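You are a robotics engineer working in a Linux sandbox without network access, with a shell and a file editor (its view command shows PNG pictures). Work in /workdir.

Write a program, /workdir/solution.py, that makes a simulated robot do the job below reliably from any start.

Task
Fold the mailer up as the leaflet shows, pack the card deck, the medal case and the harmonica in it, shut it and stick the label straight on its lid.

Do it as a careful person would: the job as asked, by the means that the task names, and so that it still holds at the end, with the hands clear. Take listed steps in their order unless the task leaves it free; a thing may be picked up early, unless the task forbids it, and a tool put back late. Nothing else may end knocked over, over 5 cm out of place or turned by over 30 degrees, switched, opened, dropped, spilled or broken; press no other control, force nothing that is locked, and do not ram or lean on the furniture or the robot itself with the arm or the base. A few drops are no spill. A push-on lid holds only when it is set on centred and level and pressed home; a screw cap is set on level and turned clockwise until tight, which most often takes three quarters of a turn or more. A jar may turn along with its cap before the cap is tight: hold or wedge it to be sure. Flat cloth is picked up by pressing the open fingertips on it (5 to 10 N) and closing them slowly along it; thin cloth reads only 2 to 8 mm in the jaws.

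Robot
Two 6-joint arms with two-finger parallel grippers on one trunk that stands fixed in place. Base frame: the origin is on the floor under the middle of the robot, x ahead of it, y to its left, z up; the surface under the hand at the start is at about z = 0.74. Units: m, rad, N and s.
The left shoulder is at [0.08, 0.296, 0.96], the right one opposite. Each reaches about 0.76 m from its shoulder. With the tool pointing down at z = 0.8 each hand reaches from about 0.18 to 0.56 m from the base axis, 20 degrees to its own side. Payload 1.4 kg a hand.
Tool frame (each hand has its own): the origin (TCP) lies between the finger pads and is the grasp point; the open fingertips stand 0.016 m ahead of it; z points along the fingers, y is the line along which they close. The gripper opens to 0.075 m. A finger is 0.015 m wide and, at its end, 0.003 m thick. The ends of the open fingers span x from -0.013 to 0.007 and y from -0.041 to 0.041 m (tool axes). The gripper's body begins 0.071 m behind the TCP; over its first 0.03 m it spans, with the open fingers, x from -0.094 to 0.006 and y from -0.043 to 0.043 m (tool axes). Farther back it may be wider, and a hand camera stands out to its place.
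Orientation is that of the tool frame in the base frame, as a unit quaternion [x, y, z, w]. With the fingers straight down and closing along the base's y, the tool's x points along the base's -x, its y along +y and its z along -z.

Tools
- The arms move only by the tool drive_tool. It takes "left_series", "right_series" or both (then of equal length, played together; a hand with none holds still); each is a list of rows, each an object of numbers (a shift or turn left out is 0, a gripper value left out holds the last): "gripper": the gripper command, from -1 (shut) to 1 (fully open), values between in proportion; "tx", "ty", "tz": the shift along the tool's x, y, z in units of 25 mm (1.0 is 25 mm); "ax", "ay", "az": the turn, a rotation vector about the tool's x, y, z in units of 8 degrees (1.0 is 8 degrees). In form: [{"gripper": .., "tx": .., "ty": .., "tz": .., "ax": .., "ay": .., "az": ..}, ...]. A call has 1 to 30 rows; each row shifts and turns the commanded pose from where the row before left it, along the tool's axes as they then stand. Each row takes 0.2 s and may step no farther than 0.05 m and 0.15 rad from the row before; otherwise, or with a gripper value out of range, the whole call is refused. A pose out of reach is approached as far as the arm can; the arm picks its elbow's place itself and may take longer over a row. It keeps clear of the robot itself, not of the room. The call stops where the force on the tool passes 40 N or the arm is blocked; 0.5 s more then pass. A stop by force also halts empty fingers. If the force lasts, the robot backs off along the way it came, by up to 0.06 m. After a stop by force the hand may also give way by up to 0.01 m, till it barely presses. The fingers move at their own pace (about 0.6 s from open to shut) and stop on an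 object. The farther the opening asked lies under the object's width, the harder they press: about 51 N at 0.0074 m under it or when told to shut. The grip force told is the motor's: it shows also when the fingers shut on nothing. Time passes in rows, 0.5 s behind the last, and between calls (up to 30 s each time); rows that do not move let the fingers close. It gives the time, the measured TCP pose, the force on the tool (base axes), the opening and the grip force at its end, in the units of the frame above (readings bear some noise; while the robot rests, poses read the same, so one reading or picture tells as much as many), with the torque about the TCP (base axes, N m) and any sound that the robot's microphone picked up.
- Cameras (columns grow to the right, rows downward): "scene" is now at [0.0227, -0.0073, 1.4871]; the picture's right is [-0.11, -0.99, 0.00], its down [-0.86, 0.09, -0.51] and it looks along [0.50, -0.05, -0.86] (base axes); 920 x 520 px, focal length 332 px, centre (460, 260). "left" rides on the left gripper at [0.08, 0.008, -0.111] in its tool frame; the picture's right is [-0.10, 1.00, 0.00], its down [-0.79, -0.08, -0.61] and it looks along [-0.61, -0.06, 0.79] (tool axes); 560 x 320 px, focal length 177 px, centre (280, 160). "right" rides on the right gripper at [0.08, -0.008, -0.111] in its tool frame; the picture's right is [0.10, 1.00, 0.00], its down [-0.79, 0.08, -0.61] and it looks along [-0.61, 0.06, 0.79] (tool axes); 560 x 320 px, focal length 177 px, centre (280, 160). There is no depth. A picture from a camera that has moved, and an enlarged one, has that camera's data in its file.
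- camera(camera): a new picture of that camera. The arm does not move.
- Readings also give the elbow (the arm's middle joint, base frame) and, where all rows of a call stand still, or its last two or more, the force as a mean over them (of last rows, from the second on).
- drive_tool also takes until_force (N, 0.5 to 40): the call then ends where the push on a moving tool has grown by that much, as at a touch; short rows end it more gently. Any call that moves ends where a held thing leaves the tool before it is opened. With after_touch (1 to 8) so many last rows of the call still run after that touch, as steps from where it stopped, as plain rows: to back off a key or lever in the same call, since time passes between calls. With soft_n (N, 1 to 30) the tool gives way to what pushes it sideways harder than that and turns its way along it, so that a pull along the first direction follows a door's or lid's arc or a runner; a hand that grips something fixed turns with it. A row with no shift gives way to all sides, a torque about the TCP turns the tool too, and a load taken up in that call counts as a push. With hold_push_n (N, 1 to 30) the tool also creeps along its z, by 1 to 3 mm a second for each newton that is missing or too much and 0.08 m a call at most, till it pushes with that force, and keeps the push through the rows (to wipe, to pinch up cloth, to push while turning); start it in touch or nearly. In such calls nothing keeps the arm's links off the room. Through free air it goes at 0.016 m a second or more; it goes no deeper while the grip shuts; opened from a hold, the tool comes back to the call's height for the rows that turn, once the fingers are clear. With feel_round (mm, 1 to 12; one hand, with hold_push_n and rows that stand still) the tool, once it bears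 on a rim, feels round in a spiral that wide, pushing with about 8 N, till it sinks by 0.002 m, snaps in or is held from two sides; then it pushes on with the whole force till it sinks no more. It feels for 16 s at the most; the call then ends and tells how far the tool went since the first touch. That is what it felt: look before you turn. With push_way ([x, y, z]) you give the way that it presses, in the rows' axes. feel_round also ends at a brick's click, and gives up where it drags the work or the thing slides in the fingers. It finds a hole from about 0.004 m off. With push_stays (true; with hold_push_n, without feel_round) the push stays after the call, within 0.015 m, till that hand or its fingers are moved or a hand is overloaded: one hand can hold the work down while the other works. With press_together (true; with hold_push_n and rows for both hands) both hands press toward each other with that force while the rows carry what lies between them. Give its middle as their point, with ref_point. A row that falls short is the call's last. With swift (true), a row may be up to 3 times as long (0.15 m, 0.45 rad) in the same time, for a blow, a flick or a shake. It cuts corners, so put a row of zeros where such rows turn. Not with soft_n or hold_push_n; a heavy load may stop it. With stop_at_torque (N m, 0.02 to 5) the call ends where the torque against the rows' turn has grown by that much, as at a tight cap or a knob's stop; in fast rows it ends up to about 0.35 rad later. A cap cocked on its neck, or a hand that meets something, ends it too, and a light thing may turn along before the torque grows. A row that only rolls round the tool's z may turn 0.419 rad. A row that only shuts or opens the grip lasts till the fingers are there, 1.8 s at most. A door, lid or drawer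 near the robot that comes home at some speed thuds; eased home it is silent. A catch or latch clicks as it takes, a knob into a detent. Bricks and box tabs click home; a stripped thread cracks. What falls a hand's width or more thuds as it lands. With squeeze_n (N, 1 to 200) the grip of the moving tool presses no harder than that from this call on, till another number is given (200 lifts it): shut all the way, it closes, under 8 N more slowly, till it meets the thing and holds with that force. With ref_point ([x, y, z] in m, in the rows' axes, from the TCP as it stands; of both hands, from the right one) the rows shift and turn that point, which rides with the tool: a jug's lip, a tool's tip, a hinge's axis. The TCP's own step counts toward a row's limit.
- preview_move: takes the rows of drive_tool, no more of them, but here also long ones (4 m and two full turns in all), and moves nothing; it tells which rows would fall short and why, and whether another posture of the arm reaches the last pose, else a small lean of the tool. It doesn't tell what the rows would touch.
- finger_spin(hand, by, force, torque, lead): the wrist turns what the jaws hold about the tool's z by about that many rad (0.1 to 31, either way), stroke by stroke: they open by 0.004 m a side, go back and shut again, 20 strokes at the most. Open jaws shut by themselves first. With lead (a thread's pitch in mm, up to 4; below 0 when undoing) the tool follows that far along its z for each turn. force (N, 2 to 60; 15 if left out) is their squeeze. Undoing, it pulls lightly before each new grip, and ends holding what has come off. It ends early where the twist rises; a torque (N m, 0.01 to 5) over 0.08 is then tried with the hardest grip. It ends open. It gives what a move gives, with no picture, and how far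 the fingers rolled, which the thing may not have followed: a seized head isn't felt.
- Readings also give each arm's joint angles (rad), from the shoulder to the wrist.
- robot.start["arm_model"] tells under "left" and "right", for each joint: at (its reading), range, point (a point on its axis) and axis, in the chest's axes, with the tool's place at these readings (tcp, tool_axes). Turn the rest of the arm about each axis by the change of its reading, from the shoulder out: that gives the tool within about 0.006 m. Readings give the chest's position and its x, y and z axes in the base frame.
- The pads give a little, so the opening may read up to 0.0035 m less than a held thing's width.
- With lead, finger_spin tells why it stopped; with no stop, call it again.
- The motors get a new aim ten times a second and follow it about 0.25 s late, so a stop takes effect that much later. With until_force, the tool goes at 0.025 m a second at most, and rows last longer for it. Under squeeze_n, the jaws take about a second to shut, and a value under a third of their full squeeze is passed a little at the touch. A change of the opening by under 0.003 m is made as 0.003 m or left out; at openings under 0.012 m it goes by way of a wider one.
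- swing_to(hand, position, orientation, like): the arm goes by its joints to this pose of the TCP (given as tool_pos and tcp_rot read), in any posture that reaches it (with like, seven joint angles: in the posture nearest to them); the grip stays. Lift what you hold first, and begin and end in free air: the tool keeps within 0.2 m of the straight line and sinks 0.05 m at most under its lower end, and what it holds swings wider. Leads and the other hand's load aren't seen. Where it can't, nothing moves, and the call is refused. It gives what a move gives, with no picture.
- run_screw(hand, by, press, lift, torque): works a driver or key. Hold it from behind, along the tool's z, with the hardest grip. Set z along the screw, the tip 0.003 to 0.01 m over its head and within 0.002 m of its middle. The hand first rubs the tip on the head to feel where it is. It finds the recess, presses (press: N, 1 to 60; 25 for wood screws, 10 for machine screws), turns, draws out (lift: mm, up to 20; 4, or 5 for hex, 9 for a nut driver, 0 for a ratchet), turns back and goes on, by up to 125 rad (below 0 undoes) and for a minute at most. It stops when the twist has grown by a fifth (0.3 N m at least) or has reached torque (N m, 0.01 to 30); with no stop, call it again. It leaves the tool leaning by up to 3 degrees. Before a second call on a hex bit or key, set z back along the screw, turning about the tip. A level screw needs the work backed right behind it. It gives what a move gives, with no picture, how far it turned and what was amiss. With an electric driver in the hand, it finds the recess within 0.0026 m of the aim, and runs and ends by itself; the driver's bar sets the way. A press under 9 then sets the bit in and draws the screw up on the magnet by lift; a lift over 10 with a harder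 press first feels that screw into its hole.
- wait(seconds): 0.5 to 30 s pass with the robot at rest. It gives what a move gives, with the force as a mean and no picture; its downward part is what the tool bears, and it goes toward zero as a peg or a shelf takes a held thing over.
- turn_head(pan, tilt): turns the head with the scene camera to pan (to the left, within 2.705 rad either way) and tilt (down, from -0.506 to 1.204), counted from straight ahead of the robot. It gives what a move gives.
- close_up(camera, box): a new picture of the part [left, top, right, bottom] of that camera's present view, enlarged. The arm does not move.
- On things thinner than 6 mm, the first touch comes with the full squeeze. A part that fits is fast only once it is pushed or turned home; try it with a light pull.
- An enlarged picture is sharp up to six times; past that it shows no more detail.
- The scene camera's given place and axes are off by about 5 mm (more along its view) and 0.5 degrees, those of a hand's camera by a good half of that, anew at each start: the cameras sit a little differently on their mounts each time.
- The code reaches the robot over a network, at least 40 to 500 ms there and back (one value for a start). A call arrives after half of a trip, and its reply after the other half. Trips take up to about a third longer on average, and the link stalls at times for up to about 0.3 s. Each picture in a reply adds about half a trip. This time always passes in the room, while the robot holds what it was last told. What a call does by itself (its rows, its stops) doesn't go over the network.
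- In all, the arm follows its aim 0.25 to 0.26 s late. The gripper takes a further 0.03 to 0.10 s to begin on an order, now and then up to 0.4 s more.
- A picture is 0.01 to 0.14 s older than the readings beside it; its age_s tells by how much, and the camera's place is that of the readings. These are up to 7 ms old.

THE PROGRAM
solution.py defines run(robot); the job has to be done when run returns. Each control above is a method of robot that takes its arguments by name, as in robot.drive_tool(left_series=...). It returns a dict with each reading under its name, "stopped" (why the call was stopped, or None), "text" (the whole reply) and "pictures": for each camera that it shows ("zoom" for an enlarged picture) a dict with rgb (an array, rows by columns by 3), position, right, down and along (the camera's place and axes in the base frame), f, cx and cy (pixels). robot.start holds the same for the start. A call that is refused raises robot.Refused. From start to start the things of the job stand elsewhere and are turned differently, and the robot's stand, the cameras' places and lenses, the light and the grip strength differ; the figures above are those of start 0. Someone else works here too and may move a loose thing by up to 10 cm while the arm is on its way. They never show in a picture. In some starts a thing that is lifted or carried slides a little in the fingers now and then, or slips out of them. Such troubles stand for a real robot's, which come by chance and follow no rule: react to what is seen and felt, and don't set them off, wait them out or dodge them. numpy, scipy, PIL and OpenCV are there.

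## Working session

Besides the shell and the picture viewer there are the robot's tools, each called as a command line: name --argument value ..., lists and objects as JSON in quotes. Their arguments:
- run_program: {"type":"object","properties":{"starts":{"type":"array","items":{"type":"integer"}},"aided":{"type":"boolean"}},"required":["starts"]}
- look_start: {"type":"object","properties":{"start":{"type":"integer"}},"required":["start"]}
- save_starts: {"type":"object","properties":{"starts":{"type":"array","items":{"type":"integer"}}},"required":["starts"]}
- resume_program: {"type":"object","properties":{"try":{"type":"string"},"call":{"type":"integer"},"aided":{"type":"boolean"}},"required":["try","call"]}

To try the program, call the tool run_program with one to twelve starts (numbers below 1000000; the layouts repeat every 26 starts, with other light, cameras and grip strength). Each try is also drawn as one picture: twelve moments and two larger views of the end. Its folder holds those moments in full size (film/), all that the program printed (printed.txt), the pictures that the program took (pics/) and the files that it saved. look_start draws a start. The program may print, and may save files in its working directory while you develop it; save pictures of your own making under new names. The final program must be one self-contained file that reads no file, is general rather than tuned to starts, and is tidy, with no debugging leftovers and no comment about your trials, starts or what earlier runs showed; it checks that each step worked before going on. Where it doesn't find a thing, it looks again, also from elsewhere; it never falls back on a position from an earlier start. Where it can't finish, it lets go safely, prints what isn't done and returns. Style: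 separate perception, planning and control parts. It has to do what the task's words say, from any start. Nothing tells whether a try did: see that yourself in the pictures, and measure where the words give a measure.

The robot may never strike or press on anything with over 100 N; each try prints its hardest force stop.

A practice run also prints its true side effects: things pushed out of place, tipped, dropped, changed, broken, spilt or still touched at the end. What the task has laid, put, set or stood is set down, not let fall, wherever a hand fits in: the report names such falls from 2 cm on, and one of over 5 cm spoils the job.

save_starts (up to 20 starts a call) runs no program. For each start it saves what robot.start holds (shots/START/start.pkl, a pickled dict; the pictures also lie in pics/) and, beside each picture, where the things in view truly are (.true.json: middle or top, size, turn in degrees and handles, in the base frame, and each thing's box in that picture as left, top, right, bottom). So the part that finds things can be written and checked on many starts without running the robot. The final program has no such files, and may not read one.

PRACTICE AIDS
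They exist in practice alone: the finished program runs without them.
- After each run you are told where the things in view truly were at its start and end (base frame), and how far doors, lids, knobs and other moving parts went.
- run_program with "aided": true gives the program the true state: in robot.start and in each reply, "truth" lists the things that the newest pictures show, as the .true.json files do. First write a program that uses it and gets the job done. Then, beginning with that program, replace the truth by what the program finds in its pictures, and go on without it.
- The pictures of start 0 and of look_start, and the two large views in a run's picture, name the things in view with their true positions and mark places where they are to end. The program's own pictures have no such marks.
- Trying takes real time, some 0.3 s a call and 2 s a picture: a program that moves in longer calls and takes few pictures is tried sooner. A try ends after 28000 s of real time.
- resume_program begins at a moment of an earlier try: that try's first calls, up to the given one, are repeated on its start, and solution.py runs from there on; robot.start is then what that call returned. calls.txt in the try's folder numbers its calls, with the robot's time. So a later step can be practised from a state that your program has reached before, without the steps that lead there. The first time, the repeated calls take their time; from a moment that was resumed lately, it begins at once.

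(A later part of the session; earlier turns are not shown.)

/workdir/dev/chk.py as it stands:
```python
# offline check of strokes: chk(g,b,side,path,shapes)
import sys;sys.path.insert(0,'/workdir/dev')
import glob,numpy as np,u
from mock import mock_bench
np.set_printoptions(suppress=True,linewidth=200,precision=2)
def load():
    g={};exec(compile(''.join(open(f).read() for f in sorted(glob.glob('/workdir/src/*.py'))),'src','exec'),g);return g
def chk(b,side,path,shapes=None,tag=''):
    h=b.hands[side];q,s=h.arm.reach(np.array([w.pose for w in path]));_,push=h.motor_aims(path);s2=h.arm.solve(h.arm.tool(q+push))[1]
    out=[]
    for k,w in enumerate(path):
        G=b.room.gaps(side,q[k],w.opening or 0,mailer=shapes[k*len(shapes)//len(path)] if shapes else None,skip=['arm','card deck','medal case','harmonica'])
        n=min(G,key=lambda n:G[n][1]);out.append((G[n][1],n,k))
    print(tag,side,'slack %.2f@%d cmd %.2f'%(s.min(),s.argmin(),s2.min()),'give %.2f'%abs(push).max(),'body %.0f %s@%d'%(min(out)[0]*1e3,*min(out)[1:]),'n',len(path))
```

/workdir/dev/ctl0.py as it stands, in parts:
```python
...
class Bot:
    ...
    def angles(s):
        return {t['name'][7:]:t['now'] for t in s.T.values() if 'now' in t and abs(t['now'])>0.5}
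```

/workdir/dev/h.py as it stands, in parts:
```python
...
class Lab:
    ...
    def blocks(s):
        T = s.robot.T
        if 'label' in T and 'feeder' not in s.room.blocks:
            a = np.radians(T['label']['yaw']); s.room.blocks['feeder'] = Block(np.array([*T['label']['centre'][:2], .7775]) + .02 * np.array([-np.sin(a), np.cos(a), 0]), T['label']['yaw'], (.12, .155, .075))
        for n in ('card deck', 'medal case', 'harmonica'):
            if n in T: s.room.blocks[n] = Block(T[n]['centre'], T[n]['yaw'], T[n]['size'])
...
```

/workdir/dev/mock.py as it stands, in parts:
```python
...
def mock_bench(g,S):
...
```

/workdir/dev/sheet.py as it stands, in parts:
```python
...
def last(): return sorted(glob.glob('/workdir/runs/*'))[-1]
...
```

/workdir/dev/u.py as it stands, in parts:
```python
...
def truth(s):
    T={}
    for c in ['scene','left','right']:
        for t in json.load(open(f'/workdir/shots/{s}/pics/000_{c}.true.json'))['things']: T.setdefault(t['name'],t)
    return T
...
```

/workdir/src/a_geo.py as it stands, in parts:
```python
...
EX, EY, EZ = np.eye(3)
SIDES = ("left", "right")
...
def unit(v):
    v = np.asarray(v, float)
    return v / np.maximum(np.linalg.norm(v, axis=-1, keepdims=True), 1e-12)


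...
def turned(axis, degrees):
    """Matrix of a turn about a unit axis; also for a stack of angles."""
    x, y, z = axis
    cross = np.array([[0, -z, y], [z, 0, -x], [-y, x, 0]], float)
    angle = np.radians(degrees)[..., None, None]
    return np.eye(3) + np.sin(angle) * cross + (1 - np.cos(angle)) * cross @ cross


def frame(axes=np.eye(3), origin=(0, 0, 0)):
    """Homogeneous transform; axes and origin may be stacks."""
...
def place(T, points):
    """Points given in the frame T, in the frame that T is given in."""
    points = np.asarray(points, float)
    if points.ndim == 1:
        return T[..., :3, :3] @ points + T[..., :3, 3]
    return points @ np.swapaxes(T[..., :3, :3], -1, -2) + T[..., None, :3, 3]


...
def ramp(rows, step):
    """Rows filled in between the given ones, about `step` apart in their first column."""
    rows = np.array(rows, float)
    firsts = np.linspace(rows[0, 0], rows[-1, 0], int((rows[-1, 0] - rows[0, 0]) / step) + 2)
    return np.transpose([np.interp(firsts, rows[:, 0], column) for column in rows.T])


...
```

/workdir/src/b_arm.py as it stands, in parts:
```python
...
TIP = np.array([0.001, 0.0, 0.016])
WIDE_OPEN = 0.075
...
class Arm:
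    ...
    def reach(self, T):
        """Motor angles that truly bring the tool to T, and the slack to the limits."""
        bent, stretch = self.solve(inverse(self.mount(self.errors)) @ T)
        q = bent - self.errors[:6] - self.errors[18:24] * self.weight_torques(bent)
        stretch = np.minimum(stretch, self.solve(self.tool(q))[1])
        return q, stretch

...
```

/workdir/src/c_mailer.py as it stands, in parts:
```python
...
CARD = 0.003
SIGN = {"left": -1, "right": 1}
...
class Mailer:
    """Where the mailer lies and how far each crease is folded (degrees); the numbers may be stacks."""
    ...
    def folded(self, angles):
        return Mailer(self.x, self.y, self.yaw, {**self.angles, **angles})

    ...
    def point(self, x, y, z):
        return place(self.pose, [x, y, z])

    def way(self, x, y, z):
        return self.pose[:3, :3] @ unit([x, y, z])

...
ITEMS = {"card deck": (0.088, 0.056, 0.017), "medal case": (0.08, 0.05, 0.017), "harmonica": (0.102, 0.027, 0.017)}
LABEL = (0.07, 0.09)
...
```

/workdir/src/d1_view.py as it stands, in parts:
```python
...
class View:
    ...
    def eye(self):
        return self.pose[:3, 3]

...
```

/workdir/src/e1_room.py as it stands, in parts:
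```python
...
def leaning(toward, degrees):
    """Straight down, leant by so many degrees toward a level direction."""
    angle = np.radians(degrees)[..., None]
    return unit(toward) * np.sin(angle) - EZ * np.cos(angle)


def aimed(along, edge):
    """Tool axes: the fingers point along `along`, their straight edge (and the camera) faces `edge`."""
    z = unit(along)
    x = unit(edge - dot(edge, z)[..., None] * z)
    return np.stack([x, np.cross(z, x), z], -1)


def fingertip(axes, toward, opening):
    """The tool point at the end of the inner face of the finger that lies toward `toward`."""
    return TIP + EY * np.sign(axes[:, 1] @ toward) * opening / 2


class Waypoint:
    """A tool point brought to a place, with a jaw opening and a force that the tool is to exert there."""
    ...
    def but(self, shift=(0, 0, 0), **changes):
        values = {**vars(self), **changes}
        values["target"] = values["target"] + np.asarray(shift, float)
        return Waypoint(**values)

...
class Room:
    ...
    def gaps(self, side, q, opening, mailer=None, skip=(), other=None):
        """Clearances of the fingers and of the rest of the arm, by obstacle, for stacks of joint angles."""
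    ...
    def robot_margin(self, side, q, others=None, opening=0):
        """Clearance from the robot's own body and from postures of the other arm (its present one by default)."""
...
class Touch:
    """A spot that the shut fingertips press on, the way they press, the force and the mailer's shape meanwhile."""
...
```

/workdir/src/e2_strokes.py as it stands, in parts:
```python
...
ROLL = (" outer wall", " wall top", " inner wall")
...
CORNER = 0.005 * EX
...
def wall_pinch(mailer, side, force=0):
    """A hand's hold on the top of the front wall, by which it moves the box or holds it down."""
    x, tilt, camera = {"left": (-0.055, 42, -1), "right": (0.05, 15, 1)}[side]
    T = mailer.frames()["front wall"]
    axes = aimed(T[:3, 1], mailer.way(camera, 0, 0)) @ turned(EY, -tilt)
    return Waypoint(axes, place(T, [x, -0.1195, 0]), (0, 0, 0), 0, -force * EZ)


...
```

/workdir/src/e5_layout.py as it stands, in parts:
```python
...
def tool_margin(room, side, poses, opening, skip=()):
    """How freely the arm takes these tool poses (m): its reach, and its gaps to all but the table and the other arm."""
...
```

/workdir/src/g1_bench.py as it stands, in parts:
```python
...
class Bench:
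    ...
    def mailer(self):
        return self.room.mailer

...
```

```bash
cd /workdir; cat dev/mock.py | cut -c1-200; cat > dev/q4.py <<'E'
from chk import *
g=load();globals().update(g)
def label_bite(bend, skew, flip):
    n = turned(EX, -bend) @ EZ; z = turned(n, skew) @ turned(EX, -bend) @ EY
    return aimed(z, flip * np.cross(n, z))
def mg(b,side,P):
    q,sl=b.hands[side].arm.reach(P);return min(sl.min()*.08,b.room.robot_margin(side,q,[],.03).min())
b=mock_bench(g,0)
SK=range(-60,61,15)
for S in range(26):
    L=u.truth(S)['label']; T=frame(turned(EZ,L['yaw']),L['centre']); out=[]
    for bend in (28,38,50):
        r=[]
        for skew in SK:
            A=label_bite(bend,skew,-1); G=frame(A,np.array([0,-.031,.002])-A@TIP)
            r.append(min(25,int(1e3*mg(b,'right',np.array([T@G,T@G@frame(np.eye(3),(0,0,-.03)),frame(np.eye(3),(0,0,.06))@T@G])))))
        out.append(''.join('%3s'%(x if x>0 else '.') for x in r))
    print('%2d %.2f %.2f %4d'%(S,*L['centre'][:2],L['yaw']),' |'.join(out))
for pose in ((.39,0,-90),(.42,0,-90),(.45,0,-90),(.39,.06,-90),(.39,0,-80),(.39,0,-70),(.42,0,-70),(.42,0,-50),(.39,0,-105)):
    M=Mailer(*pose).pose@frame(np.eye(3),(.02,0,.0725));out=[]
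    for bend in (28,38,50):
        r=[]
        for skew in SK:
            A=label_bite(bend,skew,-1)
            r.append(min(25,int(1e3*mg(b,'right',np.array([M@frame(A,np.array(p)-A@TIP) for p in ([0,-.02,.06],[0,-.035,.012],[0,-.065,.014])])))))
        out.append(''.join('%3s'%(x if x>0 else '.') for x in r))
    print('%17s'%(pose,),' |'.join(out))
E
cd dev; python3 q4.py
```

```text
import u,numpy as np
def mock_bench(g,S):
    st=u.start(S);T=u.truth(S)
    class R: start=st
    b=g['Bench'](R);r=b.room;Block=g['Block'];Z=.74
    r.table,depth=g['find_table'](b.eyes.scene);t=T['mailer'];r.mailer=g['Mailer'](*t['centre'][:2],t['yaw'])
    c=r.table.corners;r.table=g['Panel']([(x,y) for x,y in ((c[:,0].min(),c[:,1].min()),(1,c[:,1].min()),(1,c[:,1].max()),(c[:,0].min(),c[:,1].max()))])
    right,left=np.percentile(r.table.corners[:,1],[0,100])
    r.blocks.update({"leaflet": Block((max(depth,.74) + 0.1, 0, Z), 0, (0.2, 2, 0.5)),"left end": Block((0.5, max(left, 0.5) + 0.12, Z), 0, (2, 0.2, 2)),"right end": Block((0.5, min(right, -0.5) - 0.1
    t=T['label'];b.label=g['level'](*t['centre'][:2],t['yaw'],.815);r.blocks['feeder']=g['feeder_under'](b.label)
    for n,s in g['ITEMS'].items(): r.blocks[n]=Block((*T[n]['centre'][:2],Z+.0085),T[n]['yaw'],s)
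    return b
 0 0.49 -0.24 -114   .  . 25 25 25 25  .  .  . |  .  . 25 25 25 25 22 15 16 |  .  . 25 25 25 25 25 25 25
 1 0.46 -0.36  -73  17  .  .  .  1  .  .  .  . | 25 22 13 10  2  .  .  .  . | 25 25 25 16  .  .  .  .  .
 2 0.56 -0.47  -71  19 20 16  8  .  .  .  .  . | 13 14 10  1  .  .  .  .  . |  6  7  4  .  .  .  .  .  .
 3 0.35 -0.48 -103  11  .  .  .  .  .  .  .  . | 22  4  .  .  .  .  .  .  . | 25 25 16 10 14  .  .  .  .
 4 0.48 -0.51  -87  22 16 16  9  5  .  .  .  . | 25 25 21 14  .  .  .  .  . | 24 23 18 10  .  .  .  .  .
 5 0.61 -0.36 -108   . 25 25 25 25 25 25 25 25 |  . 25 25 25 25 25 25 25 25 |  .  3 25 25 25 25 25 25 24
 6 0.46 -0.32  -88  16 25 23  .  .  .  7  .  . | 22 25 25 22 14 16  4  .  . | 25 25 25 25 25 25  4  .  .
 7 0.45 -0.47  -80   3  .  .  .  .  .  .  .  . | 21 22 16  6  .  .  .  .  . | 20 18 12  2  .  .  .  .  .
 8 0.57 -0.25  -86  16 25 25 25 25 25 25 15  . | 22 25 25 25 25 25 25 11  . | 25 25 25 25 25 25 25  9  .
 9 0.62 -0.27  -63  25 25 25 24 16  1  .  .  . | 25 25 25 20 11  .  .  .  . | 25 25 22 17  7  .  .  .  .
10 0.45 -0.20 -107   .  . 25 25 25  2  .  .  . |  .  . 25 25 25 25 13  6  . |  .  . 25 25 25 25 25 18 18
11 0.63 -0.39  -52  13 13  8  .  .  .  .  .  . |  5  4  .  .  .  .  .  .  . |  .  .  .  .  .  .  .  .  .
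12 0.52 -0.32  -88  16 25 25 25 23 24 17  .  . | 22 25 25 25 25 25 13  .  . | 25 25 25 25 25 25 12  .  .
13 0.49 -0.30  -92  16 25 25 25 16 13 19  3  . | 22 25 25 25 25 23 24  .  . | 25 25 25 25 25 25 23  .  .
14 0.62 -0.43  -86  25 25 25 25 25 15  .  .  . | 25 25 25 25 21 10  .  .  . | 25 25 25 25 19  7  .  .  .
15 0.41 -0.37 -105  20 24 21  .  .  .  .  .  . | 25 25 25 19  4  .  4  .  . | 25 25 25 25 21 16 21  .  .
16 0.35 -0.39  -72   .  .  .  .  .  .  .  .  . |  .  .  .  .  .  .  .  .  . |  .  .  .  .  .  .  .  .  .
17 0.48 -0.35  -61   .  .  .  .  .  .  .  .  . | 15 15 13  1  .  .  .  .  . | 14 13  8  .  .  .  .  .  .
18 0.43 -0.46  -50   .  .  .  .  .  .  .  .  . |  .  .  .  .  .  .  .  .  . |  .  .  .  .  .  .  .  .  .
19 0.57 -0.34  -52   8 12 11  1  .  .  .  .  . |  9  9  4  .  .  .  .  .  . |  1  2  .  .  .  .  .  .  .
20 0.51 -0.47  -63   .  .  5  .  .  .  .  .  . |  5  4  .  .  .  .  .  .  . |  .  .  .  .  .  .  .  .  .
21 0.62 -0.18  -99   .  . 25 25 25 25 25 25 25 |  .  . 25 25 25 25 25 25 25 |  .  .  . 25 25 25 25 25 25
22 0.38 -0.39  -79   .  .  .  .  .  .  .  .  . | 13  .  .  .  .  .  .  .  . | 25 16  5  5  .  .  .  .  .
23 0.60 -0.34 -126   .  . 19 25 25 25 25 25 20 |  .  .  3 25 25 25 25 25 25 |  .  .  . 25 25 25 25 25 25
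24 0.63 -0.42  -78  25 25 25 24 16  3  .  .  . | 25 25 25 20 11  .  .  .  . | 25 25 22 17  8  .  .  .  .
25 0.39 -0.28  -92  16 11  2  .  .  .  .  .  . | 22 25 24 11  1  .  .  .  . | 23 25 25 25 18 12 15  .  .
   (0.39, 0, -90)   .  .  .  .  .  .  .  .  . |  .  .  6  .  .  .  .  .  . |  .  . 14 12 25 25 25 25  2
   (0.42, 0, -90)   .  . 17  .  .  .  .  .  . |  .  . 23 12 11  9 11  .  . |  .  . 14 23 25 25 25 25 19
   (0.45, 0, -90)   .  . 25 18 15  .  .  .  . |  .  . 25 25 25 25 25 12 10 |  .  . 12 25 25 25 25 25 25
(0.39, 0.06, -90)   .  .  .  .  .  .  .  .  . |  .  .  .  .  .  .  .  .  . |  .  .  .  . 10 25 25 25  2
   (0.39, 0, -80)   .  .  .  .  .  .  .  .  . |  .  .  .  .  .  .  .  .  . |  .  .  7 17 25 25 25 25 24
   (0.39, 0, -70)   .  .  .  .  .  .  .  .  . |  .  .  .  .  .  2 17 12 25 |  . 10  5 14 25 25 25 25 25
   (0.42, 0, -70)   . 17  .  .  .  .  .  . 23 |  . 20 12  7 14 25 25 25 25 |  . 25 23 25 25 25 25 25 25
   (0.42, 0, -50)   .  .  .  .  .  4 23  1  . | 12  1  8 19 25 25 20  .  . | 25 22 25 25 25 25 19  .  .
  (0.39, 0, -105)   .  .  .  .  .  .  .  .  . |  .  .  .  .  .  .  .  .  . |  .  .  . 14 16 25 17  6  .
```

```bash
cd /workdir; cat > dev/q4.py <<'E'
from chk import *
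g=load();globals().update(g)
def label_bite(bend, skew, flip):
    n = turned(EX, -bend) @ EZ; z = turned(n, skew) @ turned(EX, -bend) @ EY
    return aimed(z, flip * np.cross(n, z))
def mg(b,side,P):
    q,sl=b.hands[side].arm.reach(P);G=b.room.gaps(side,q,.03,skip=['arm','mailer',*ITEMS]);return min(sl.min()*.08,min(min(v[1].min(),v[0].min()+.006) for v in G.values()))
SK=range(-90,1,15)
print(list(SK))
for S in (1,2,3,4,7,11,16,17,18,19,20,22):
  b=mock_bench(g,S)
  for flip in (-1,1):
    L=u.truth(S)['label']; T=frame(turned(EZ,L['yaw']),L['centre']); out=[]
    for bend in (15,28,38,50,62,75):
        r=[]
        for skew in SK:
            A=label_bite(bend,skew,flip); G=frame(A,np.array([.025*np.sin(np.radians(skew)),-.032,.002])-A@TIP)
            r.append(min(25,int(1e3*mg(b,'right',np.array([T@G,T@G@frame(np.eye(3),(0,0,-.015)),frame(np.eye(3),(0,0,.03))@T@G])))))
        out.append(''.join('%3s'%(x if x>0 else '.') for x in r))
    print('%2d %.2f %.2f %4d %2d'%(S,*L['centre'][:2],L['yaw'],flip),' |'.join(out))
print(b.hands['right'].arm.limits)
E
cd dev; python3 q4.py
```

```text
[-90, -75, -60, -45, -30, -15, 0]
 1 0.46 -0.36  -73 -1   .  .  .  .  .  .  . |  .  5 13  5  .  .  . |  .  5 12 18 16 13  4 |  .  1  8 15 16 17  2 |  .  .  4 12 13 14  2 |  .  .  .  8  9 11  4
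 1 0.46 -0.36  -73  1   .  .  .  .  .  .  . |  . 11  .  .  .  . 22 |  . 12 14 10 13 19 20 |  . 11 15 16 16 17 18 |  . 11 12 12 13 14 15 |  .  7  8  9 10 11 12
 2 0.56 -0.47  -71 -1   .  .  1  .  .  8 11 |  .  5 13 20 17  9  . |  .  5 12 15 11  3  . |  .  1  8 10  6  .  . |  .  .  4  5  2  .  . |  .  .  .  2  .  .  .
 2 0.56 -0.47  -71  1   .  .  .  .  8 20 21 |  .  5 12 20 21 21 22 |  . 17 18 18 19 19 20 |  . 14 15 16 16 17 18 |  . 11 12 12 13 14 15 |  .  7  8  9 10 11 12
 3 0.35 -0.48 -103 -1   .  .  7  .  .  .  . |  .  . 13  .  .  .  . |  .  . 12 11  .  .  . |  .  .  8 15 16 11 14 |  .  .  4 12 13 14 15 |  .  .  .  8  9 11 12
 3 0.35 -0.48 -103  1   .  .  .  .  .  .  . |  .  .  .  .  .  .  . |  .  .  .  .  .  . 14 |  .  .  . 13  9 16 18 |  .  .  . 12 13 14 15 |  .  .  .  9 10 11 12
 4 0.48 -0.51  -87 -1   .  .  .  .  .  .  . |  .  5 13 17 16 16  7 |  .  5 12 18 18 15  1 |  .  1  8 15 16 12  . |  .  .  4 12 13 10  . |  .  .  .  8  9 10  .
 4 0.48 -0.51  -87  1   .  .  .  .  .  2 21 |  .  8  7 10  7 21 22 |  . 17 18 18 19 19 20 |  . 14 15 16 16 17 18 |  . 11 12 12 13 14 15 |  .  7  8  9 10 11 12
 7 0.45 -0.47  -80 -1   .  .  .  .  .  .  . |  .  5  5  .  .  .  . |  .  5 12 18 18  8  . |  .  1  8 15 15  4  . |  .  .  4 12 13  3  . |  .  .  .  8  9  3  .
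 7 0.45 -0.47  -80  1   .  .  .  .  .  . 21 |  .  .  .  .  . 15 22 |  .  6 12 10 19 19 20 |  . 14 15 16 16 17 18 |  . 11 12 12 13 14 15 |  .  7  8  9 10 11 12
11 0.63 -0.39  -52 -1   .  .  5  5 12 15  . |  .  5 13 14  9  .  . |  .  1  6  6  1  .  . |  .  .  .  .  .  .  . |  .  .  .  .  .  .  . |  .  .  .  .  .  .  .
11 0.63 -0.39  -52  1   .  .  . 10 19 20 21 |  .  7 19 20 21 21 22 |  . 17 18 18 19 19 20 |  . 14 15 16 16 17 18 |  . 11 12 12 13 14  . |  .  7  8  9 10 11  .
16 0.35 -0.39  -72 -1   .  .  .  .  .  .  . |  .  .  .  .  .  .  . |  .  .  .  .  .  .  . |  .  1  .  .  .  .  . |  .  .  2  2  4  1  . |  .  .  .  8  9  4  .
16 0.35 -0.39  -72  1   .  .  .  .  .  .  . |  .  .  .  .  .  .  . |  .  .  .  .  .  .  . |  .  .  .  .  .  6  9 |  .  .  2  3 13 14 15 |  .  .  8  9 10 11 12
17 0.48 -0.35  -61 -1   .  .  .  .  .  .  . |  .  2  .  .  .  2  . |  .  5 12 16 15  3  . |  .  1  8 15 10  .  . |  .  .  4 12  8  .  . |  .  .  .  8  7  .  .
17 0.48 -0.35  -61  1   .  .  .  .  .  3 21 |  .  .  .  .  3 21 22 |  .  .  6 15 19 19 20 |  . 14 15 16 16 17 18 |  . 11 12 12 13 14 15 |  .  7  8  9 10 11 12
18 0.43 -0.46  -50 -1   .  .  .  .  .  .  . |  .  .  .  .  .  .  . |  .  .  .  .  .  .  . |  .  .  .  .  .  .  . |  .  .  .  .  .  .  . |  .  .  .  .  .  .  .
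18 0.43 -0.46  -50  1   .  .  .  . 19 20 10 |  .  .  .  . 21 21 22 |  .  .  .  1 19 19 20 |  .  .  . 16 16 17 18 |  .  . 12 12 13 14 15 |  .  .  8  9 10 11 12
19 0.57 -0.34  -52 -1   .  .  .  .  .  8  2 |  .  5  8 11 13  3  . |  .  5 12 11  6  .  . |  .  .  4  4  .  .  . |  .  .  .  .  .  .  . |  .  .  .  .  .  .  .
19 0.57 -0.34  -52  1   .  .  .  .  7 20 21 |  .  .  3 19 21 21 22 |  .  6 18 18 19 19 20 |  . 14 15 16 16 17 18 |  . 11 12 12 13 14 15 |  .  7  8  9 10 11 12
20 0.51 -0.47  -63 -1   .  .  .  .  .  9  . |  .  .  .  .  6  .  . |  .  .  5  5  .  .  . |  .  .  .  .  .  .  . |  .  .  .  .  .  .  . |  .  .  .  .  .  .  .
20 0.51 -0.47  -63  1   .  .  .  .  6 20 21 |  .  .  . 10 21 21 22 |  .  . 10 18 19 19 20 |  .  5 15 16 16 17 18 |  . 11 12 12 13 14 15 |  .  7  8  9 10 11 12
22 0.38 -0.39  -79 -1   .  .  .  .  .  .  . |  .  5  1  .  .  .  . |  .  5 12  .  .  .  . |  .  1  8 15  7  5  . |  .  .  4 12 13 14  . |  .  .  .  8  9 11  3
22 0.38 -0.39  -79  1   .  .  .  .  .  .  . |  .  .  .  .  .  .  . |  .  .  .  .  .  . 20 |  .  . 11  3  6 17 18 |  .  . 12 12 13 14 15 |  .  .  8  9 10 11 12
[[-2.58  3.02]
 [-1.54  2.06]
 [ 0.03  3.05]
 [-1.54  1.54]
 [ 0.03  3.11]
 [-2.06  2.06]]
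```

```bash
cd /workdir; cat > dev/q4.py <<'E'
from chk import *
g=load();globals().update(g)
def label_bite(bend, skew, flip):
    n = turned(EX, -bend) @ EZ; z = turned(n, skew) @ turned(EX, -bend) @ EY
    return aimed(z, flip * np.cross(n, z))
def mg(b,side,P):
    q,sl=b.hands[side].arm.reach(P);return min(sl.min()*.08,b.room.robot_margin(side,q,[],.03).min())
b=mock_bench(g,0)
SK=range(-45,46,15);print(list(SK))
for pose in ((.39,0,-90),(.42,0,-90),(.45,0,-90),(.42,.05,-90),(.42,-.04,-90),(.39,0,-80),(.42,0,-80),(.42,0,-70),(.42,0,-100)):
    M=Mailer(*pose).pose@frame(np.eye(3),(.02,0,.0725));out=[]
    for bend in (20,28,36,44,52):
        r=[]
        for skew in SK:
            A=label_bite(bend,skew,1)
            r.append(min(25,int(1e3*mg(b,'right',np.array([M@frame(A,np.array(p)-A@TIP) for p in ([0,-.02,.05],[0,-.035,.012],[0,-.055,.014])])))))
        out.append(''.join('%3s'%(x if x>0 else '.') for x in r))
    print('%19s'%(pose,),' |'.join(out))
for S in range(26):
    b=mock_bench(g,S);L=u.truth(S)['label']; T=frame(turned(EZ,L['yaw']),L['centre']); out=[]
    for bend in (20,28,36,44,52):
        r=[]
        for skew in SK:
            A=label_bite(bend,skew,1); G=frame(A,np.array([0,-.031,.002])-A@TIP)
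            r.append(min(25,int(1e3*mg(b,'right',np.array([T@G,T@G@frame(np.eye(3),(0,0,-.025)),frame(np.eye(3),(0,0,.04))@T@G])))))
        out.append(''.join('%3s'%(x if x>0 else '.') for x in r))
    print('%2d %.2f %.2f %5d '%(S,*L['centre'][:2],L['yaw']),' |'.join(out))
E
cd dev; python3 q4.py
```

```text
[-45, -30, -15, 0, 15, 30, 45]
     (0.39, 0, -90)   .  .  .  .  .  .  . |  .  .  .  .  .  .  . |  .  .  .  .  .  .  . |  .  .  .  .  .  1  . |  .  .  .  .  .  .  4
     (0.42, 0, -90)   .  .  .  .  .  .  . |  .  .  .  .  .  .  . |  .  .  .  .  .  . 10 |  .  .  .  .  .  5 11 |  .  .  .  .  .  2  7
     (0.45, 0, -90)   .  .  .  .  .  .  . |  .  .  .  .  .  1  9 |  .  .  .  .  3 12 17 |  .  .  .  .  .  8 13 |  .  .  .  .  .  5  9
  (0.42, 0.05, -90)   .  .  .  .  .  .  . |  .  .  .  .  .  .  2 |  .  .  .  .  .  2  9 |  .  .  .  .  .  .  4 |  .  .  .  .  .  .  .
 (0.42, -0.04, -90)   .  .  .  .  .  .  . |  .  .  .  .  .  .  . |  .  .  .  .  5  . 10 |  .  .  .  .  2 12 18 |  .  .  .  .  .  9 15
     (0.39, 0, -80)   .  .  .  .  .  .  . |  .  .  .  .  .  .  2 |  .  .  .  .  7  . 15 |  .  .  .  .  8 18 23 |  .  .  .  .  6 16 22
     (0.42, 0, -80)   .  .  .  .  .  .  . |  .  .  .  .  .  . 13 |  .  .  .  3 15 21 25 |  .  .  .  . 12 21 25 |  .  .  .  . 10 19 24
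     (0.42, 0, -70)   .  .  .  .  .  1 12 |  .  .  1  .  3 25 25 |  .  .  6 20 25 25 25 |  .  .  4 19 25 25 25 |  .  .  3 18 25 25 25
    (0.42, 0, -100)   .  .  .  .  .  .  . |  .  .  .  .  .  .  . |  .  .  .  .  .  .  . |  .  .  .  .  .  .  . |  .  .  .  .  .  .  .
 0 0.49 -0.24  -114    .  .  .  .  .  .  . |  .  .  .  .  1  .  1 |  .  .  .  . 10 18 23 |  .  .  .  .  7 17 22 |  .  .  .  .  6 15 20
 1 0.46 -0.36   -73    .  .  .  1 25 21  2 |  .  .  . 25 25 25 11 |  7 11 22 25 25 25 15 | 15 19 25 25 25 25 15 | 25 25 25 25 25 25 12
 2 0.56 -0.47   -71    6 22 25 25 25  .  . | 25 25 25 25 25  .  . | 25 25 25 25 25  .  . | 25 25 25 25 25  .  . | 25 25 25 25 25  .  .
 3 0.35 -0.48  -103    .  .  .  .  .  . 14 |  .  .  .  .  .  . 18 |  .  .  . 11  .  . 25 |  4  1  2 24 19 17 25 | 15 12 19 25 25 25 25
 4 0.48 -0.51   -87    .  .  9 25 25 21  . | 10  5 25 25 25 25  . | 25 25 25 25 25 25  . | 25 25 25 25 25 25  . | 25 25 25 25 25 25  .
 5 0.61 -0.36  -108    . 14 25 25 25 25 25 |  .  7 22 25 25 25 25 |  .  3 19 25 25 25 25 |  .  1 17 25 25 25 25 |  .  1 16 25 25 25 25
 6 0.46 -0.32   -88    .  .  .  .  . 25 17 | 12  .  .  . 15 25 24 |  9 15 12 18 25 25 25 |  8 25 22 25 25 25 25 |  8 25 25 25 25 25 25
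 7 0.45 -0.47   -80    .  .  . 25 25 21  . |  .  . 18 25 25 25  . |  4 19 25 25 25 25  . | 20 25 25 25 25 25  . | 25 25 25 25 25 25  .
 8 0.57 -0.25   -86   13 25 15 15 24 25 25 |  7 25 25 25 25 25 25 |  3 23 25 25 25 25 25 |  2 22 25 25 25 25 25 |  2 21 25 25 25 25 25
 9 0.62 -0.27   -63   17 23 25 25 25 25  . | 25 25 25 25 25 25  . | 25 25 25 25 25 25  . | 25 25 25 25 25 16  . | 25 25 25 25 25  .  .
10 0.45 -0.20  -107    .  .  .  .  .  .  . |  .  .  .  .  .  .  . |  .  .  .  .  9  .  5 |  .  .  .  .  7 14 21 |  .  .  .  .  6 16 23
11 0.63 -0.39   -52   22 25 25 25  .  .  . | 25 25 25 25  .  .  . | 25 25 25 25  .  .  . | 25 25 25 25  .  .  . | 25 25 25 20  .  .  .
12 0.52 -0.32   -88   21  4  .  6 24 25 21 | 18 25 24 25 25 25 25 | 16 25 25 25 25 25 25 | 14 25 25 25 25 25 25 | 13 25 25 25 25 25 25
13 0.49 -0.30   -92    .  .  .  .  3 25 24 |  . 21 15 15 25 25 25 |  . 19 22 23 25 25 25 |  . 18 25 25 25 25 25 |  . 17 25 25 25 25 25
14 0.62 -0.43   -86   25 25 25 25 25 25 13 | 25 25 25 25 25 25  . | 25 25 25 25 25 25  . | 25 25 25 25 25 25  . | 25 25 25 25 25 21  .
15 0.41 -0.37  -105    .  .  .  .  .  .  6 |  .  .  .  .  .  . 16 |  .  .  .  .  .  7 25 |  .  1  9  8 17 25 25 |  .  2 22 20 25 25 25
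16 0.35 -0.39   -72    .  .  .  .  .  .  . |  .  .  .  .  .  .  . |  .  .  .  .  .  .  5 |  .  .  .  .  2 16  8 |  .  4  8 15 25 25 10
17 0.48 -0.35   -61    .  .  9 25 25 22  . |  .  4 25 25 25 25  . | 14 23 25 25 25 25  . | 20 25 25 25 25 25  . | 25 25 25 25 25 25  .
18 0.43 -0.46   -50    . 25 25 25  .  .  . |  . 25 25 25  .  .  . |  6 25 25 25  9  .  . | 25 25 25 25 14  .  . | 25 25 25 25 16  .  .
19 0.57 -0.34   -52    2 23 25 25 25  .  . | 21 25 25 25 25  .  . | 25 25 25 25 25  .  . | 25 25 25 25 25  .  . | 25 25 25 25 25  .  .
20 0.51 -0.47   -63    . 24 25 25 24  .  . | 13 25 25 25 25  .  . | 25 25 25 25 25  .  . | 25 25 25 25 25  .  . | 25 25 25 25 25  .  .
21 0.62 -0.18   -99    .  . 15 24 25 25 25 |  .  .  8 20 25 25 25 |  .  .  4 16 24 25 25 |  .  .  1 14 22 25 25 |  .  .  . 12 21 25 25
22 0.38 -0.39   -79    .  .  .  .  .  .  4 |  .  .  .  .  .  1 14 |  .  .  . 12  9 16 19 |  .  . 12 25 25 25 21 |  5  9 22 25 25 25 21
23 0.60 -0.34  -126    .  .  . 11 21 13 13 |  .  .  .  4 15 21 24 |  .  .  .  . 10 17 20 |  .  .  .  .  7 14 17 |  .  .  .  .  5 11 14
24 0.63 -0.42   -78   23 25 25 25 25 25  . | 25 25 25 25 25 25  . | 25 25 25 25 25 18  . | 25 25 25 25 25  .  . | 25 25 25 25 25  .  .
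25 0.39 -0.28   -92    .  .  .  .  .  .  1 |  .  .  .  .  .  . 11 |  .  .  .  .  .  9 25 |  .  .  6  3 10 25 25 |  .  . 18 15 21 25 25
```

```bash
cd /workdir; cat > src/e3_lid.py <<'E'


# ======================================================================
# Planning: strokes that shut the lid
# ======================================================================
# The wings and the tuck are bent beforehand, but not much: their spring is what holds the lid in the box.

PAD = np.array([-0.002, 0.0, 0.009])
WINGS = [side + " lid wing" for side in SIDES]


def bite(mailer, panel, point, way, flip, down):
    """The jaws hold a panel at a point of the flat blank, where the fingers point along `way` (degrees)."""
    T, along = mailer.frames()[panel], turned(EZ, way) @ EX
    return Waypoint(T[:3, :3] @ aimed(along, flip * np.cross(EZ, along)), place(T, [*point, 0]), PAD, 0, -down * EZ)


def wing_crank(mailer, side):
    wing, sign = side + " lid wing", SIGN[side]
    return [bite(mailer.folded({wing: angle}), wing, (sign * 0.132, 0.205), 90 + sign * 125, sign, 3)
            for angle in np.linspace(mailer.angles[wing], 105, 12)]


def tuck_crank(mailer):
    """The right hand bends the tuck over; the lid goes back meanwhile, which keeps the hand in reach."""
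    shapes = np.linspace((mailer.angles["tuck flap"], mailer.angles["lid"]), (114, -30), 16)
    return [bite(mailer.folded({"tuck flap": tuck, "lid": lid}), "tuck flap", (0.055, 0.294), 235, 1, 2) for tuck, lid in shapes]


def lid_carry(mailer, side):
    """From the side, one finger shoves a wing in and the other lies on the tuck; so they take the lid down."""
    wing, sign, start = side + " lid wing", SIGN[side], mailer.angles["lid"]
    rows = [(out, 0.008, start) for out in (0.055, 0.03, 0.015, 0)] + [(0, -0.002, lid) for lid in np.linspace(start, 66, 9)]
    path = []
    for out, lift, lid in rows:
        frames = mailer.folded({wing: 102, "lid": lid, "tuck flap": 68}).frames()
        low = place(frames[wing], [sign * 0.113, 0.217, -CARD / 2])
        span = low - place(frames["tuck flap"], [sign * 0.062, 0.26, -CARD / 2])
        across, opening, inward = unit(span), np.linalg.norm(span), mailer.way(-sign, 0, 0)
        along = mailer.way(-sign, 0.25, 0)
        along = unit(along - across * (across @ along))
        axes = aimed(along, -sign * np.cross(across, along))
        force = 1.2 * inward * (out == 0) - 1.2 * EZ * np.clip((lid - start) / 12, 0, 1)
        path.append(Waypoint(axes, low - inward * out + frames["lid"][:3, 1] * lift, fingertip(axes, across, opening), opening, force))
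    return path


def corner_hold(mailer):
    """The left hand's fingers on the top of the left wall, by the front corner."""
    inward = mailer.way(1, 0, 0)
    return Waypoint(aimed(leaning(inward, 40), inward), mailer.point(-0.096, -0.05, 0.0755), (-0.007, 0, 0.013), 0, -9 * EZ)


def tucking(mailer):
    """The right jaws straddle the tuck's crease and lead the tuck in behind the front wall; then one presses the lid home.

    Rows: progress, angles of the lid and of the tuck, gap of the rear finger, drive on the lid."""
    lid, tuck, front = mailer.angles["lid"], mailer.angles["tuck flap"], mailer.way(0, -1, 0)
    over = max(lid + 8, 40)
    rows = [(-5, lid, tuck - 14, 0.004, 0), (5, lid, tuck + 5, 0.008, 0), (30, lid + 6, 98, 0.012, 0.8),
            (50, over, 122, 0.012, 1.4), (60, over + 8, 122, 0.004, 2), (80, 66, 122, 0.003, 2.4)]

    def straddling(across):
        return aimed(np.cross(mailer.way(1, 0, 0), across), mailer.way(1, 0, 0)) @ turned(EY, -32)

    leading, pressing = [], []
    for _, down, bent, gap, drive in ramp(rows, 5):
        frames = mailer.folded({"lid": down, "tuck flap": bent}).frames()
        tip = place(frames["tuck flap"], [0, 0.282, -CARD / 2])
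        span = tip - place(frames["lid"], [0, 0.211, -CARD / 2 - gap])
        axes, opening = straddling(front if span[2] > 0 else unit(span)), min(np.linalg.norm(span), WIDE_OPEN)
        force = frames["tuck flap"][:3, 2] * 3.6 * np.clip((bent - tuck) / (122 - tuck), 0, 1) + frames["lid"][:3, 2] * drive
        leading.append(Waypoint(axes, tip, fingertip(axes, front, opening) + CORNER, opening, force))
    for down, opening, force in ((64, 0.055, 2.5), (68, 0.07, 3), (75, 0.07, 4), (82, 0.07, 5), (90, 0.07, 7)):
        axes, tip = straddling(front), place(mailer.folded({"lid": down}).frames()["lid"], [0, 0.213, -CARD / 2])
        pressing.append(Waypoint(axes, tip, fingertip(axes, -front, opening) + CORNER, opening, -force * EZ))
    return leading, pressing


def lid_work(mailer):
    bent = mailer.folded({**dict.fromkeys(WINGS, 52), "tuck flap": 65, "lid": -9})
    return ([(side, wing_crank(mailer, side)) for side in SIDES] + [(side, lid_carry(bent, side)) for side in SIDES]
            + [("right", tuck_crank(mailer)), ("left", [wall_pinch(mailer, "left")]), ("left", [corner_hold(mailer)]),
               ("right", sum(tucking(bent.folded({"lid": 31})), []))])
E
cat > src/e4_label.py <<'E'


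# ======================================================================
# Planning: strokes that take and lay the label
# ======================================================================
# The right hand bites the label's overhanging end. A grip is the fingers' skew and the side that the camera is on.

LABEL_BITE, LABEL_OVERHANG, LABEL_DROOP = 0.012, 0.024, 8
LABEL_ON_LID = frame(origin=(0.02, 0, 0.0735))


def label_axes(label, grip, bend):
    """Tool axes on the end of a label, when that end is bent up by an angle; and the way to the upper finger."""
    (skew, flip), bent = grip, label[:3, :3] @ turned(EX, -bend)
    along = bent @ turned(EZ, skew) @ EY
    return aimed(along, flip * np.cross(bent[:, 2], along)), bent[:, 2]


def label_taking(label, grip, bend):
    """The lower finger gets under the label's end and lifts it to the upper one; then the label is peeled off."""
    (axes, up), slope = label_axes(label, grip, bend), label[:3, :3] @ turned(EX, -bend) @ EY
    under = place(label, [0, -LABEL[1] / 2 - 0.003, 0]) + LABEL_BITE * slope
    lifted = place(label, [0, LABEL_OVERHANG - LABEL[1] / 2, 0]) - (LABEL_OVERHANG - LABEL_BITE) * slope
    closing = [Waypoint(axes, tip, fingertip(axes, -up, opening), opening) for tip, opening in (
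        (under - 0.007 * up - 0.025 * axes[:, 2], 0.04), (under - 0.007 * up, 0.04), (under, 0.036), (lifted, 0.016))]
    shut = Waypoint(axes, lifted, opening=0)
    return closing + [shut] * 3, [shut.but(rise * EZ - 0.2 * rise * label[:3, 1]) for rise in (0.02, 0.05, 0.08)]


def label_laying(mailer, grip, bend):
    """The label's far end meets the lid first, and the rest is let down from there; then the fingers leave."""
    goal, free = mailer.pose @ LABEL_ON_LID, LABEL[1] - LABEL_BITE
    axes, touch = label_axes(goal, grip, bend)[0], free * np.sin(np.radians(bend + LABEL_DROOP))
    laying = [Waypoint(axes, place(goal, [0, LABEL[1] / 2 - np.sqrt((chord * free) ** 2 - z ** 2), z]), opening=0)
              for z, chord in zip(np.linspace(touch, 0.012, 4), (1, 0.975, 0.975, 0.99))]
    loose = laying[-1].but(0.004 * EZ, opening=0.012)
    leaving = [loose] * 3 + [loose.but(-0.028 * goal[:3, 1]), loose.but(0.035 * EZ - 0.035 * goal[:3, 1])]
    return [laying[0].but(0.025 * EZ)] + laying, leaving


def label_dabs(mailer, spots, force=5):
    """Touches that press on spots of the label, with a hop before each and after the last."""
    tops = place(mailer.pose @ LABEL_ON_LID, [(x, y, 0) for x, y in spots])
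    return [Touch(top + rise * EZ, -EZ, -push * EZ, mailer) for top in tops for rise, push in ((0.012, 0), (0, force), (0.012, 0))]
E
sed -i '/^PAD = np.array/,+2d' src/e5_layout.py
cat > dev/q1.py <<'E'
from chk import *
g=load();globals().update(g);b=mock_bench(g,12);del b.room.blocks['feeder']
BOX={'front wall':90,'back wall':90,**{s+p:90 for s in SIDES for p in (' front ear',' back ear',*ROLL)}}
print('wingL wingR carryL carryR tuck pinch corner tucking | lay flip+1 skew 0,15,30 (bend 28/36/44) | flip-1 skew -30')
for x in (.39,.41,.43,.45):
  for y,yaw in ((0,-90),(0,-80),(0,-70),(-.04,-80),(-.04,-70),(.04,-80),(.04,-70),(.08,-80)):
    m=Mailer(x,y,yaw).folded(BOX);r=[]
    f=lambda s,p:'%3.0f'%(1e3*tool_margin(b.room,s,np.array([w.pose for w in p]),p[0].opening,['mailer',*ITEMS]).min())
    print('%.2f %5.2f %d '%(x,y,yaw),' '.join(f(s,p) for s,p in lid_work(m)),' | ',' /'.join(''.join(f('right',sum(label_laying(m,gr,bd),[])) for bd in (28,36,44)) for gr in ((0,1),(15,1),(30,1),(-30,-1))))
E
cd dev; python3 q1.py
```

```text
wingL wingR carryL carryR tuck pinch corner tucking | lay flip+1 skew 0,15,30 (bend 28/36/44) | flip-1 skew -30
0.39  0.00 -90   20  20   6   6   6  20  17  20  |  -27-31-32 /-24 -8-12 /-36-13  0 / -7  2  7
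0.39  0.00 -80   20  20 -13   6   8  20  -8  20  |  -23 -5 -8 /-18 10  7 /-29 -2 17 /-14 -4  4
0.39  0.00 -70   18  -1 -24 -43 -20  20 -34  20  |   -8 12 13 /-16 14 20 / -0 20 20 /-25-15 -1
0.39 -0.04 -80   20  20  -8  -7   4  20 -20  20  |  -23 -1 -0 /-20  9 15 /-30 -2 18 /-14 -4 10
0.39 -0.04 -70   18 -10 -14 -47 -10  20 -45  20  |  -11 12 20 /-17 14 20 /  2 20 20 /-25-15 -1
0.39  0.04 -80   20  20 -14  19  10  20   7  20  |  -23-12-14 /-17  5  1 /-27 -1 10 /-14 -9 -4
0.39  0.04 -70   18   7 -34 -42 -21  20 -19  20  |   -5  9  7 /-15 14 18 /  1 20 20 /-25-15 -1
0.39  0.08 -80   20  20  -8  20  -5  20  20  20  |  -11-17-20 /-15  0 -4 /-24  1  5 /-15 -8 -6
0.41  0.00 -90   20  20  12  12   9  20  19  20  |  -19-24-26 /-14 -4 -8 /-33 -6  3 /  9 12 13
0.41  0.00 -80   20  20  -6  -7   2  20  -6  20  |   -4 -1 -4 /-17 13 10 /-13 11 19 /  3  7 12
0.41  0.00 -70   20 -19 -17 -70 -25  20 -31  20  |   -6 19 17 / -5 20 20 / 19 20 20 / -6  5 18
0.41 -0.04 -80   20  15  -3 -28   4  20 -18  20  |   -6  6  4 /-19 12 18 /-14 12 20 /  3 16 20
0.41 -0.04 -70   20 -32  -9 -74 -24  20 -42  20  |   -8 18 20 / -6 20 20 / 20 20 20 / -6  5 18
0.41  0.04 -80   20  20  -6   7  -8  20   8  20  |   -4 -7-10 /-14  8  4 /-11 12 13 / -4  0  6
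0.41  0.04 -70   20 -13 -23 -69 -42  20 -17  20  |   -4 13 10 / -3 20 20 / 19 20 20 / -6  3  8
0.41  0.08 -80   20  20  -0  13 -25  20  20  20  |   -6-12-15 /-12  3 -1 / -8 12  8 / -3  2 -8
0.43  0.00 -90   20  20  17  17  13  20  20  20  |  -14-19-22 /-13 -1 -5 /-19  5  5 / 19 20 14
0.43  0.00 -80   20  19   1 -20 -12  20  -4  20  |   -0  3  0 / -8 16 13 /  5 20 20 / 12 16 20
0.43  0.00 -70   20 -25 -10 -97 -47  20 -29  20  |    0 20 20 / 10 20 20 / 20 20 20 / 11 20 20
0.43 -0.04 -80   20   8   3 -28 -12  20 -16  20  |   -4 10  8 /-11 20 20 /  5 20 20 / 20 20 20
0.43 -0.04 -70   20 -32 -16 -101 -35  20 -39  20  |   -3 20 20 /  9 20 20 / 20 20 20 /  7 20 20
0.43  0.04 -80   20  20   1 -14 -27  20   9  20  |    3 -3 -6 / -5 10  7 /  7 18 15 /  6 10 16
0.43  0.04 -70   20 -27 -15 -96 -64  20 -16  17  |    3 16 13 / 12 20 20 / 20 20 20 /  9 12 15
0.43  0.08 -80   20  20   6 -11 -45  20  20  13  |   -2 -8-11 / -2  6  2 / 10 14 10 /  7  8-16
0.45  0.00 -90   20  20  20  20   1  20  20  20  |   -9-14-17 / -5  2 -2 / -2 12  8 / 20 20 13
0.45  0.00 -80   20  10   7 -45 -34  20  -2  20  |    6  7  4 /  5 18 15 / 20 20 20 / 20 20 20
0.45  0.00 -70   20 -51  -4 -126 -70  20 -27  13  |   11 20 20 / 20 20 20 / 20 20 20 / 20 20 20
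0.45 -0.04 -80   20  -2   9 -54 -23  20 -14  20  |    2 13 11 /  3 20 20 / 20 20 20 / 20 20 20
0.45 -0.04 -70   20 -53   1 -130 -57  20 -37  16  |    9 20 20 / 20 20 20 / 20 20 20 / 15 20 20
0.45  0.04 -80   20  19   7 -39 -49  20  10  19  |    6  1 -2 /  8 13  9 / 20 20 17 / 15 20 20
0.45  0.04 -70   20 -52  -7 -125 -87  20 -14   1  |   15 18 16 / 20 20 20 / 20 20 20 / 17 20 20
0.45  0.08 -80   20  18  12 -37 -67  20  20  -5  |    1 -4 -8 / 12  8  4 / 20 15 12 / 17  2-24
```

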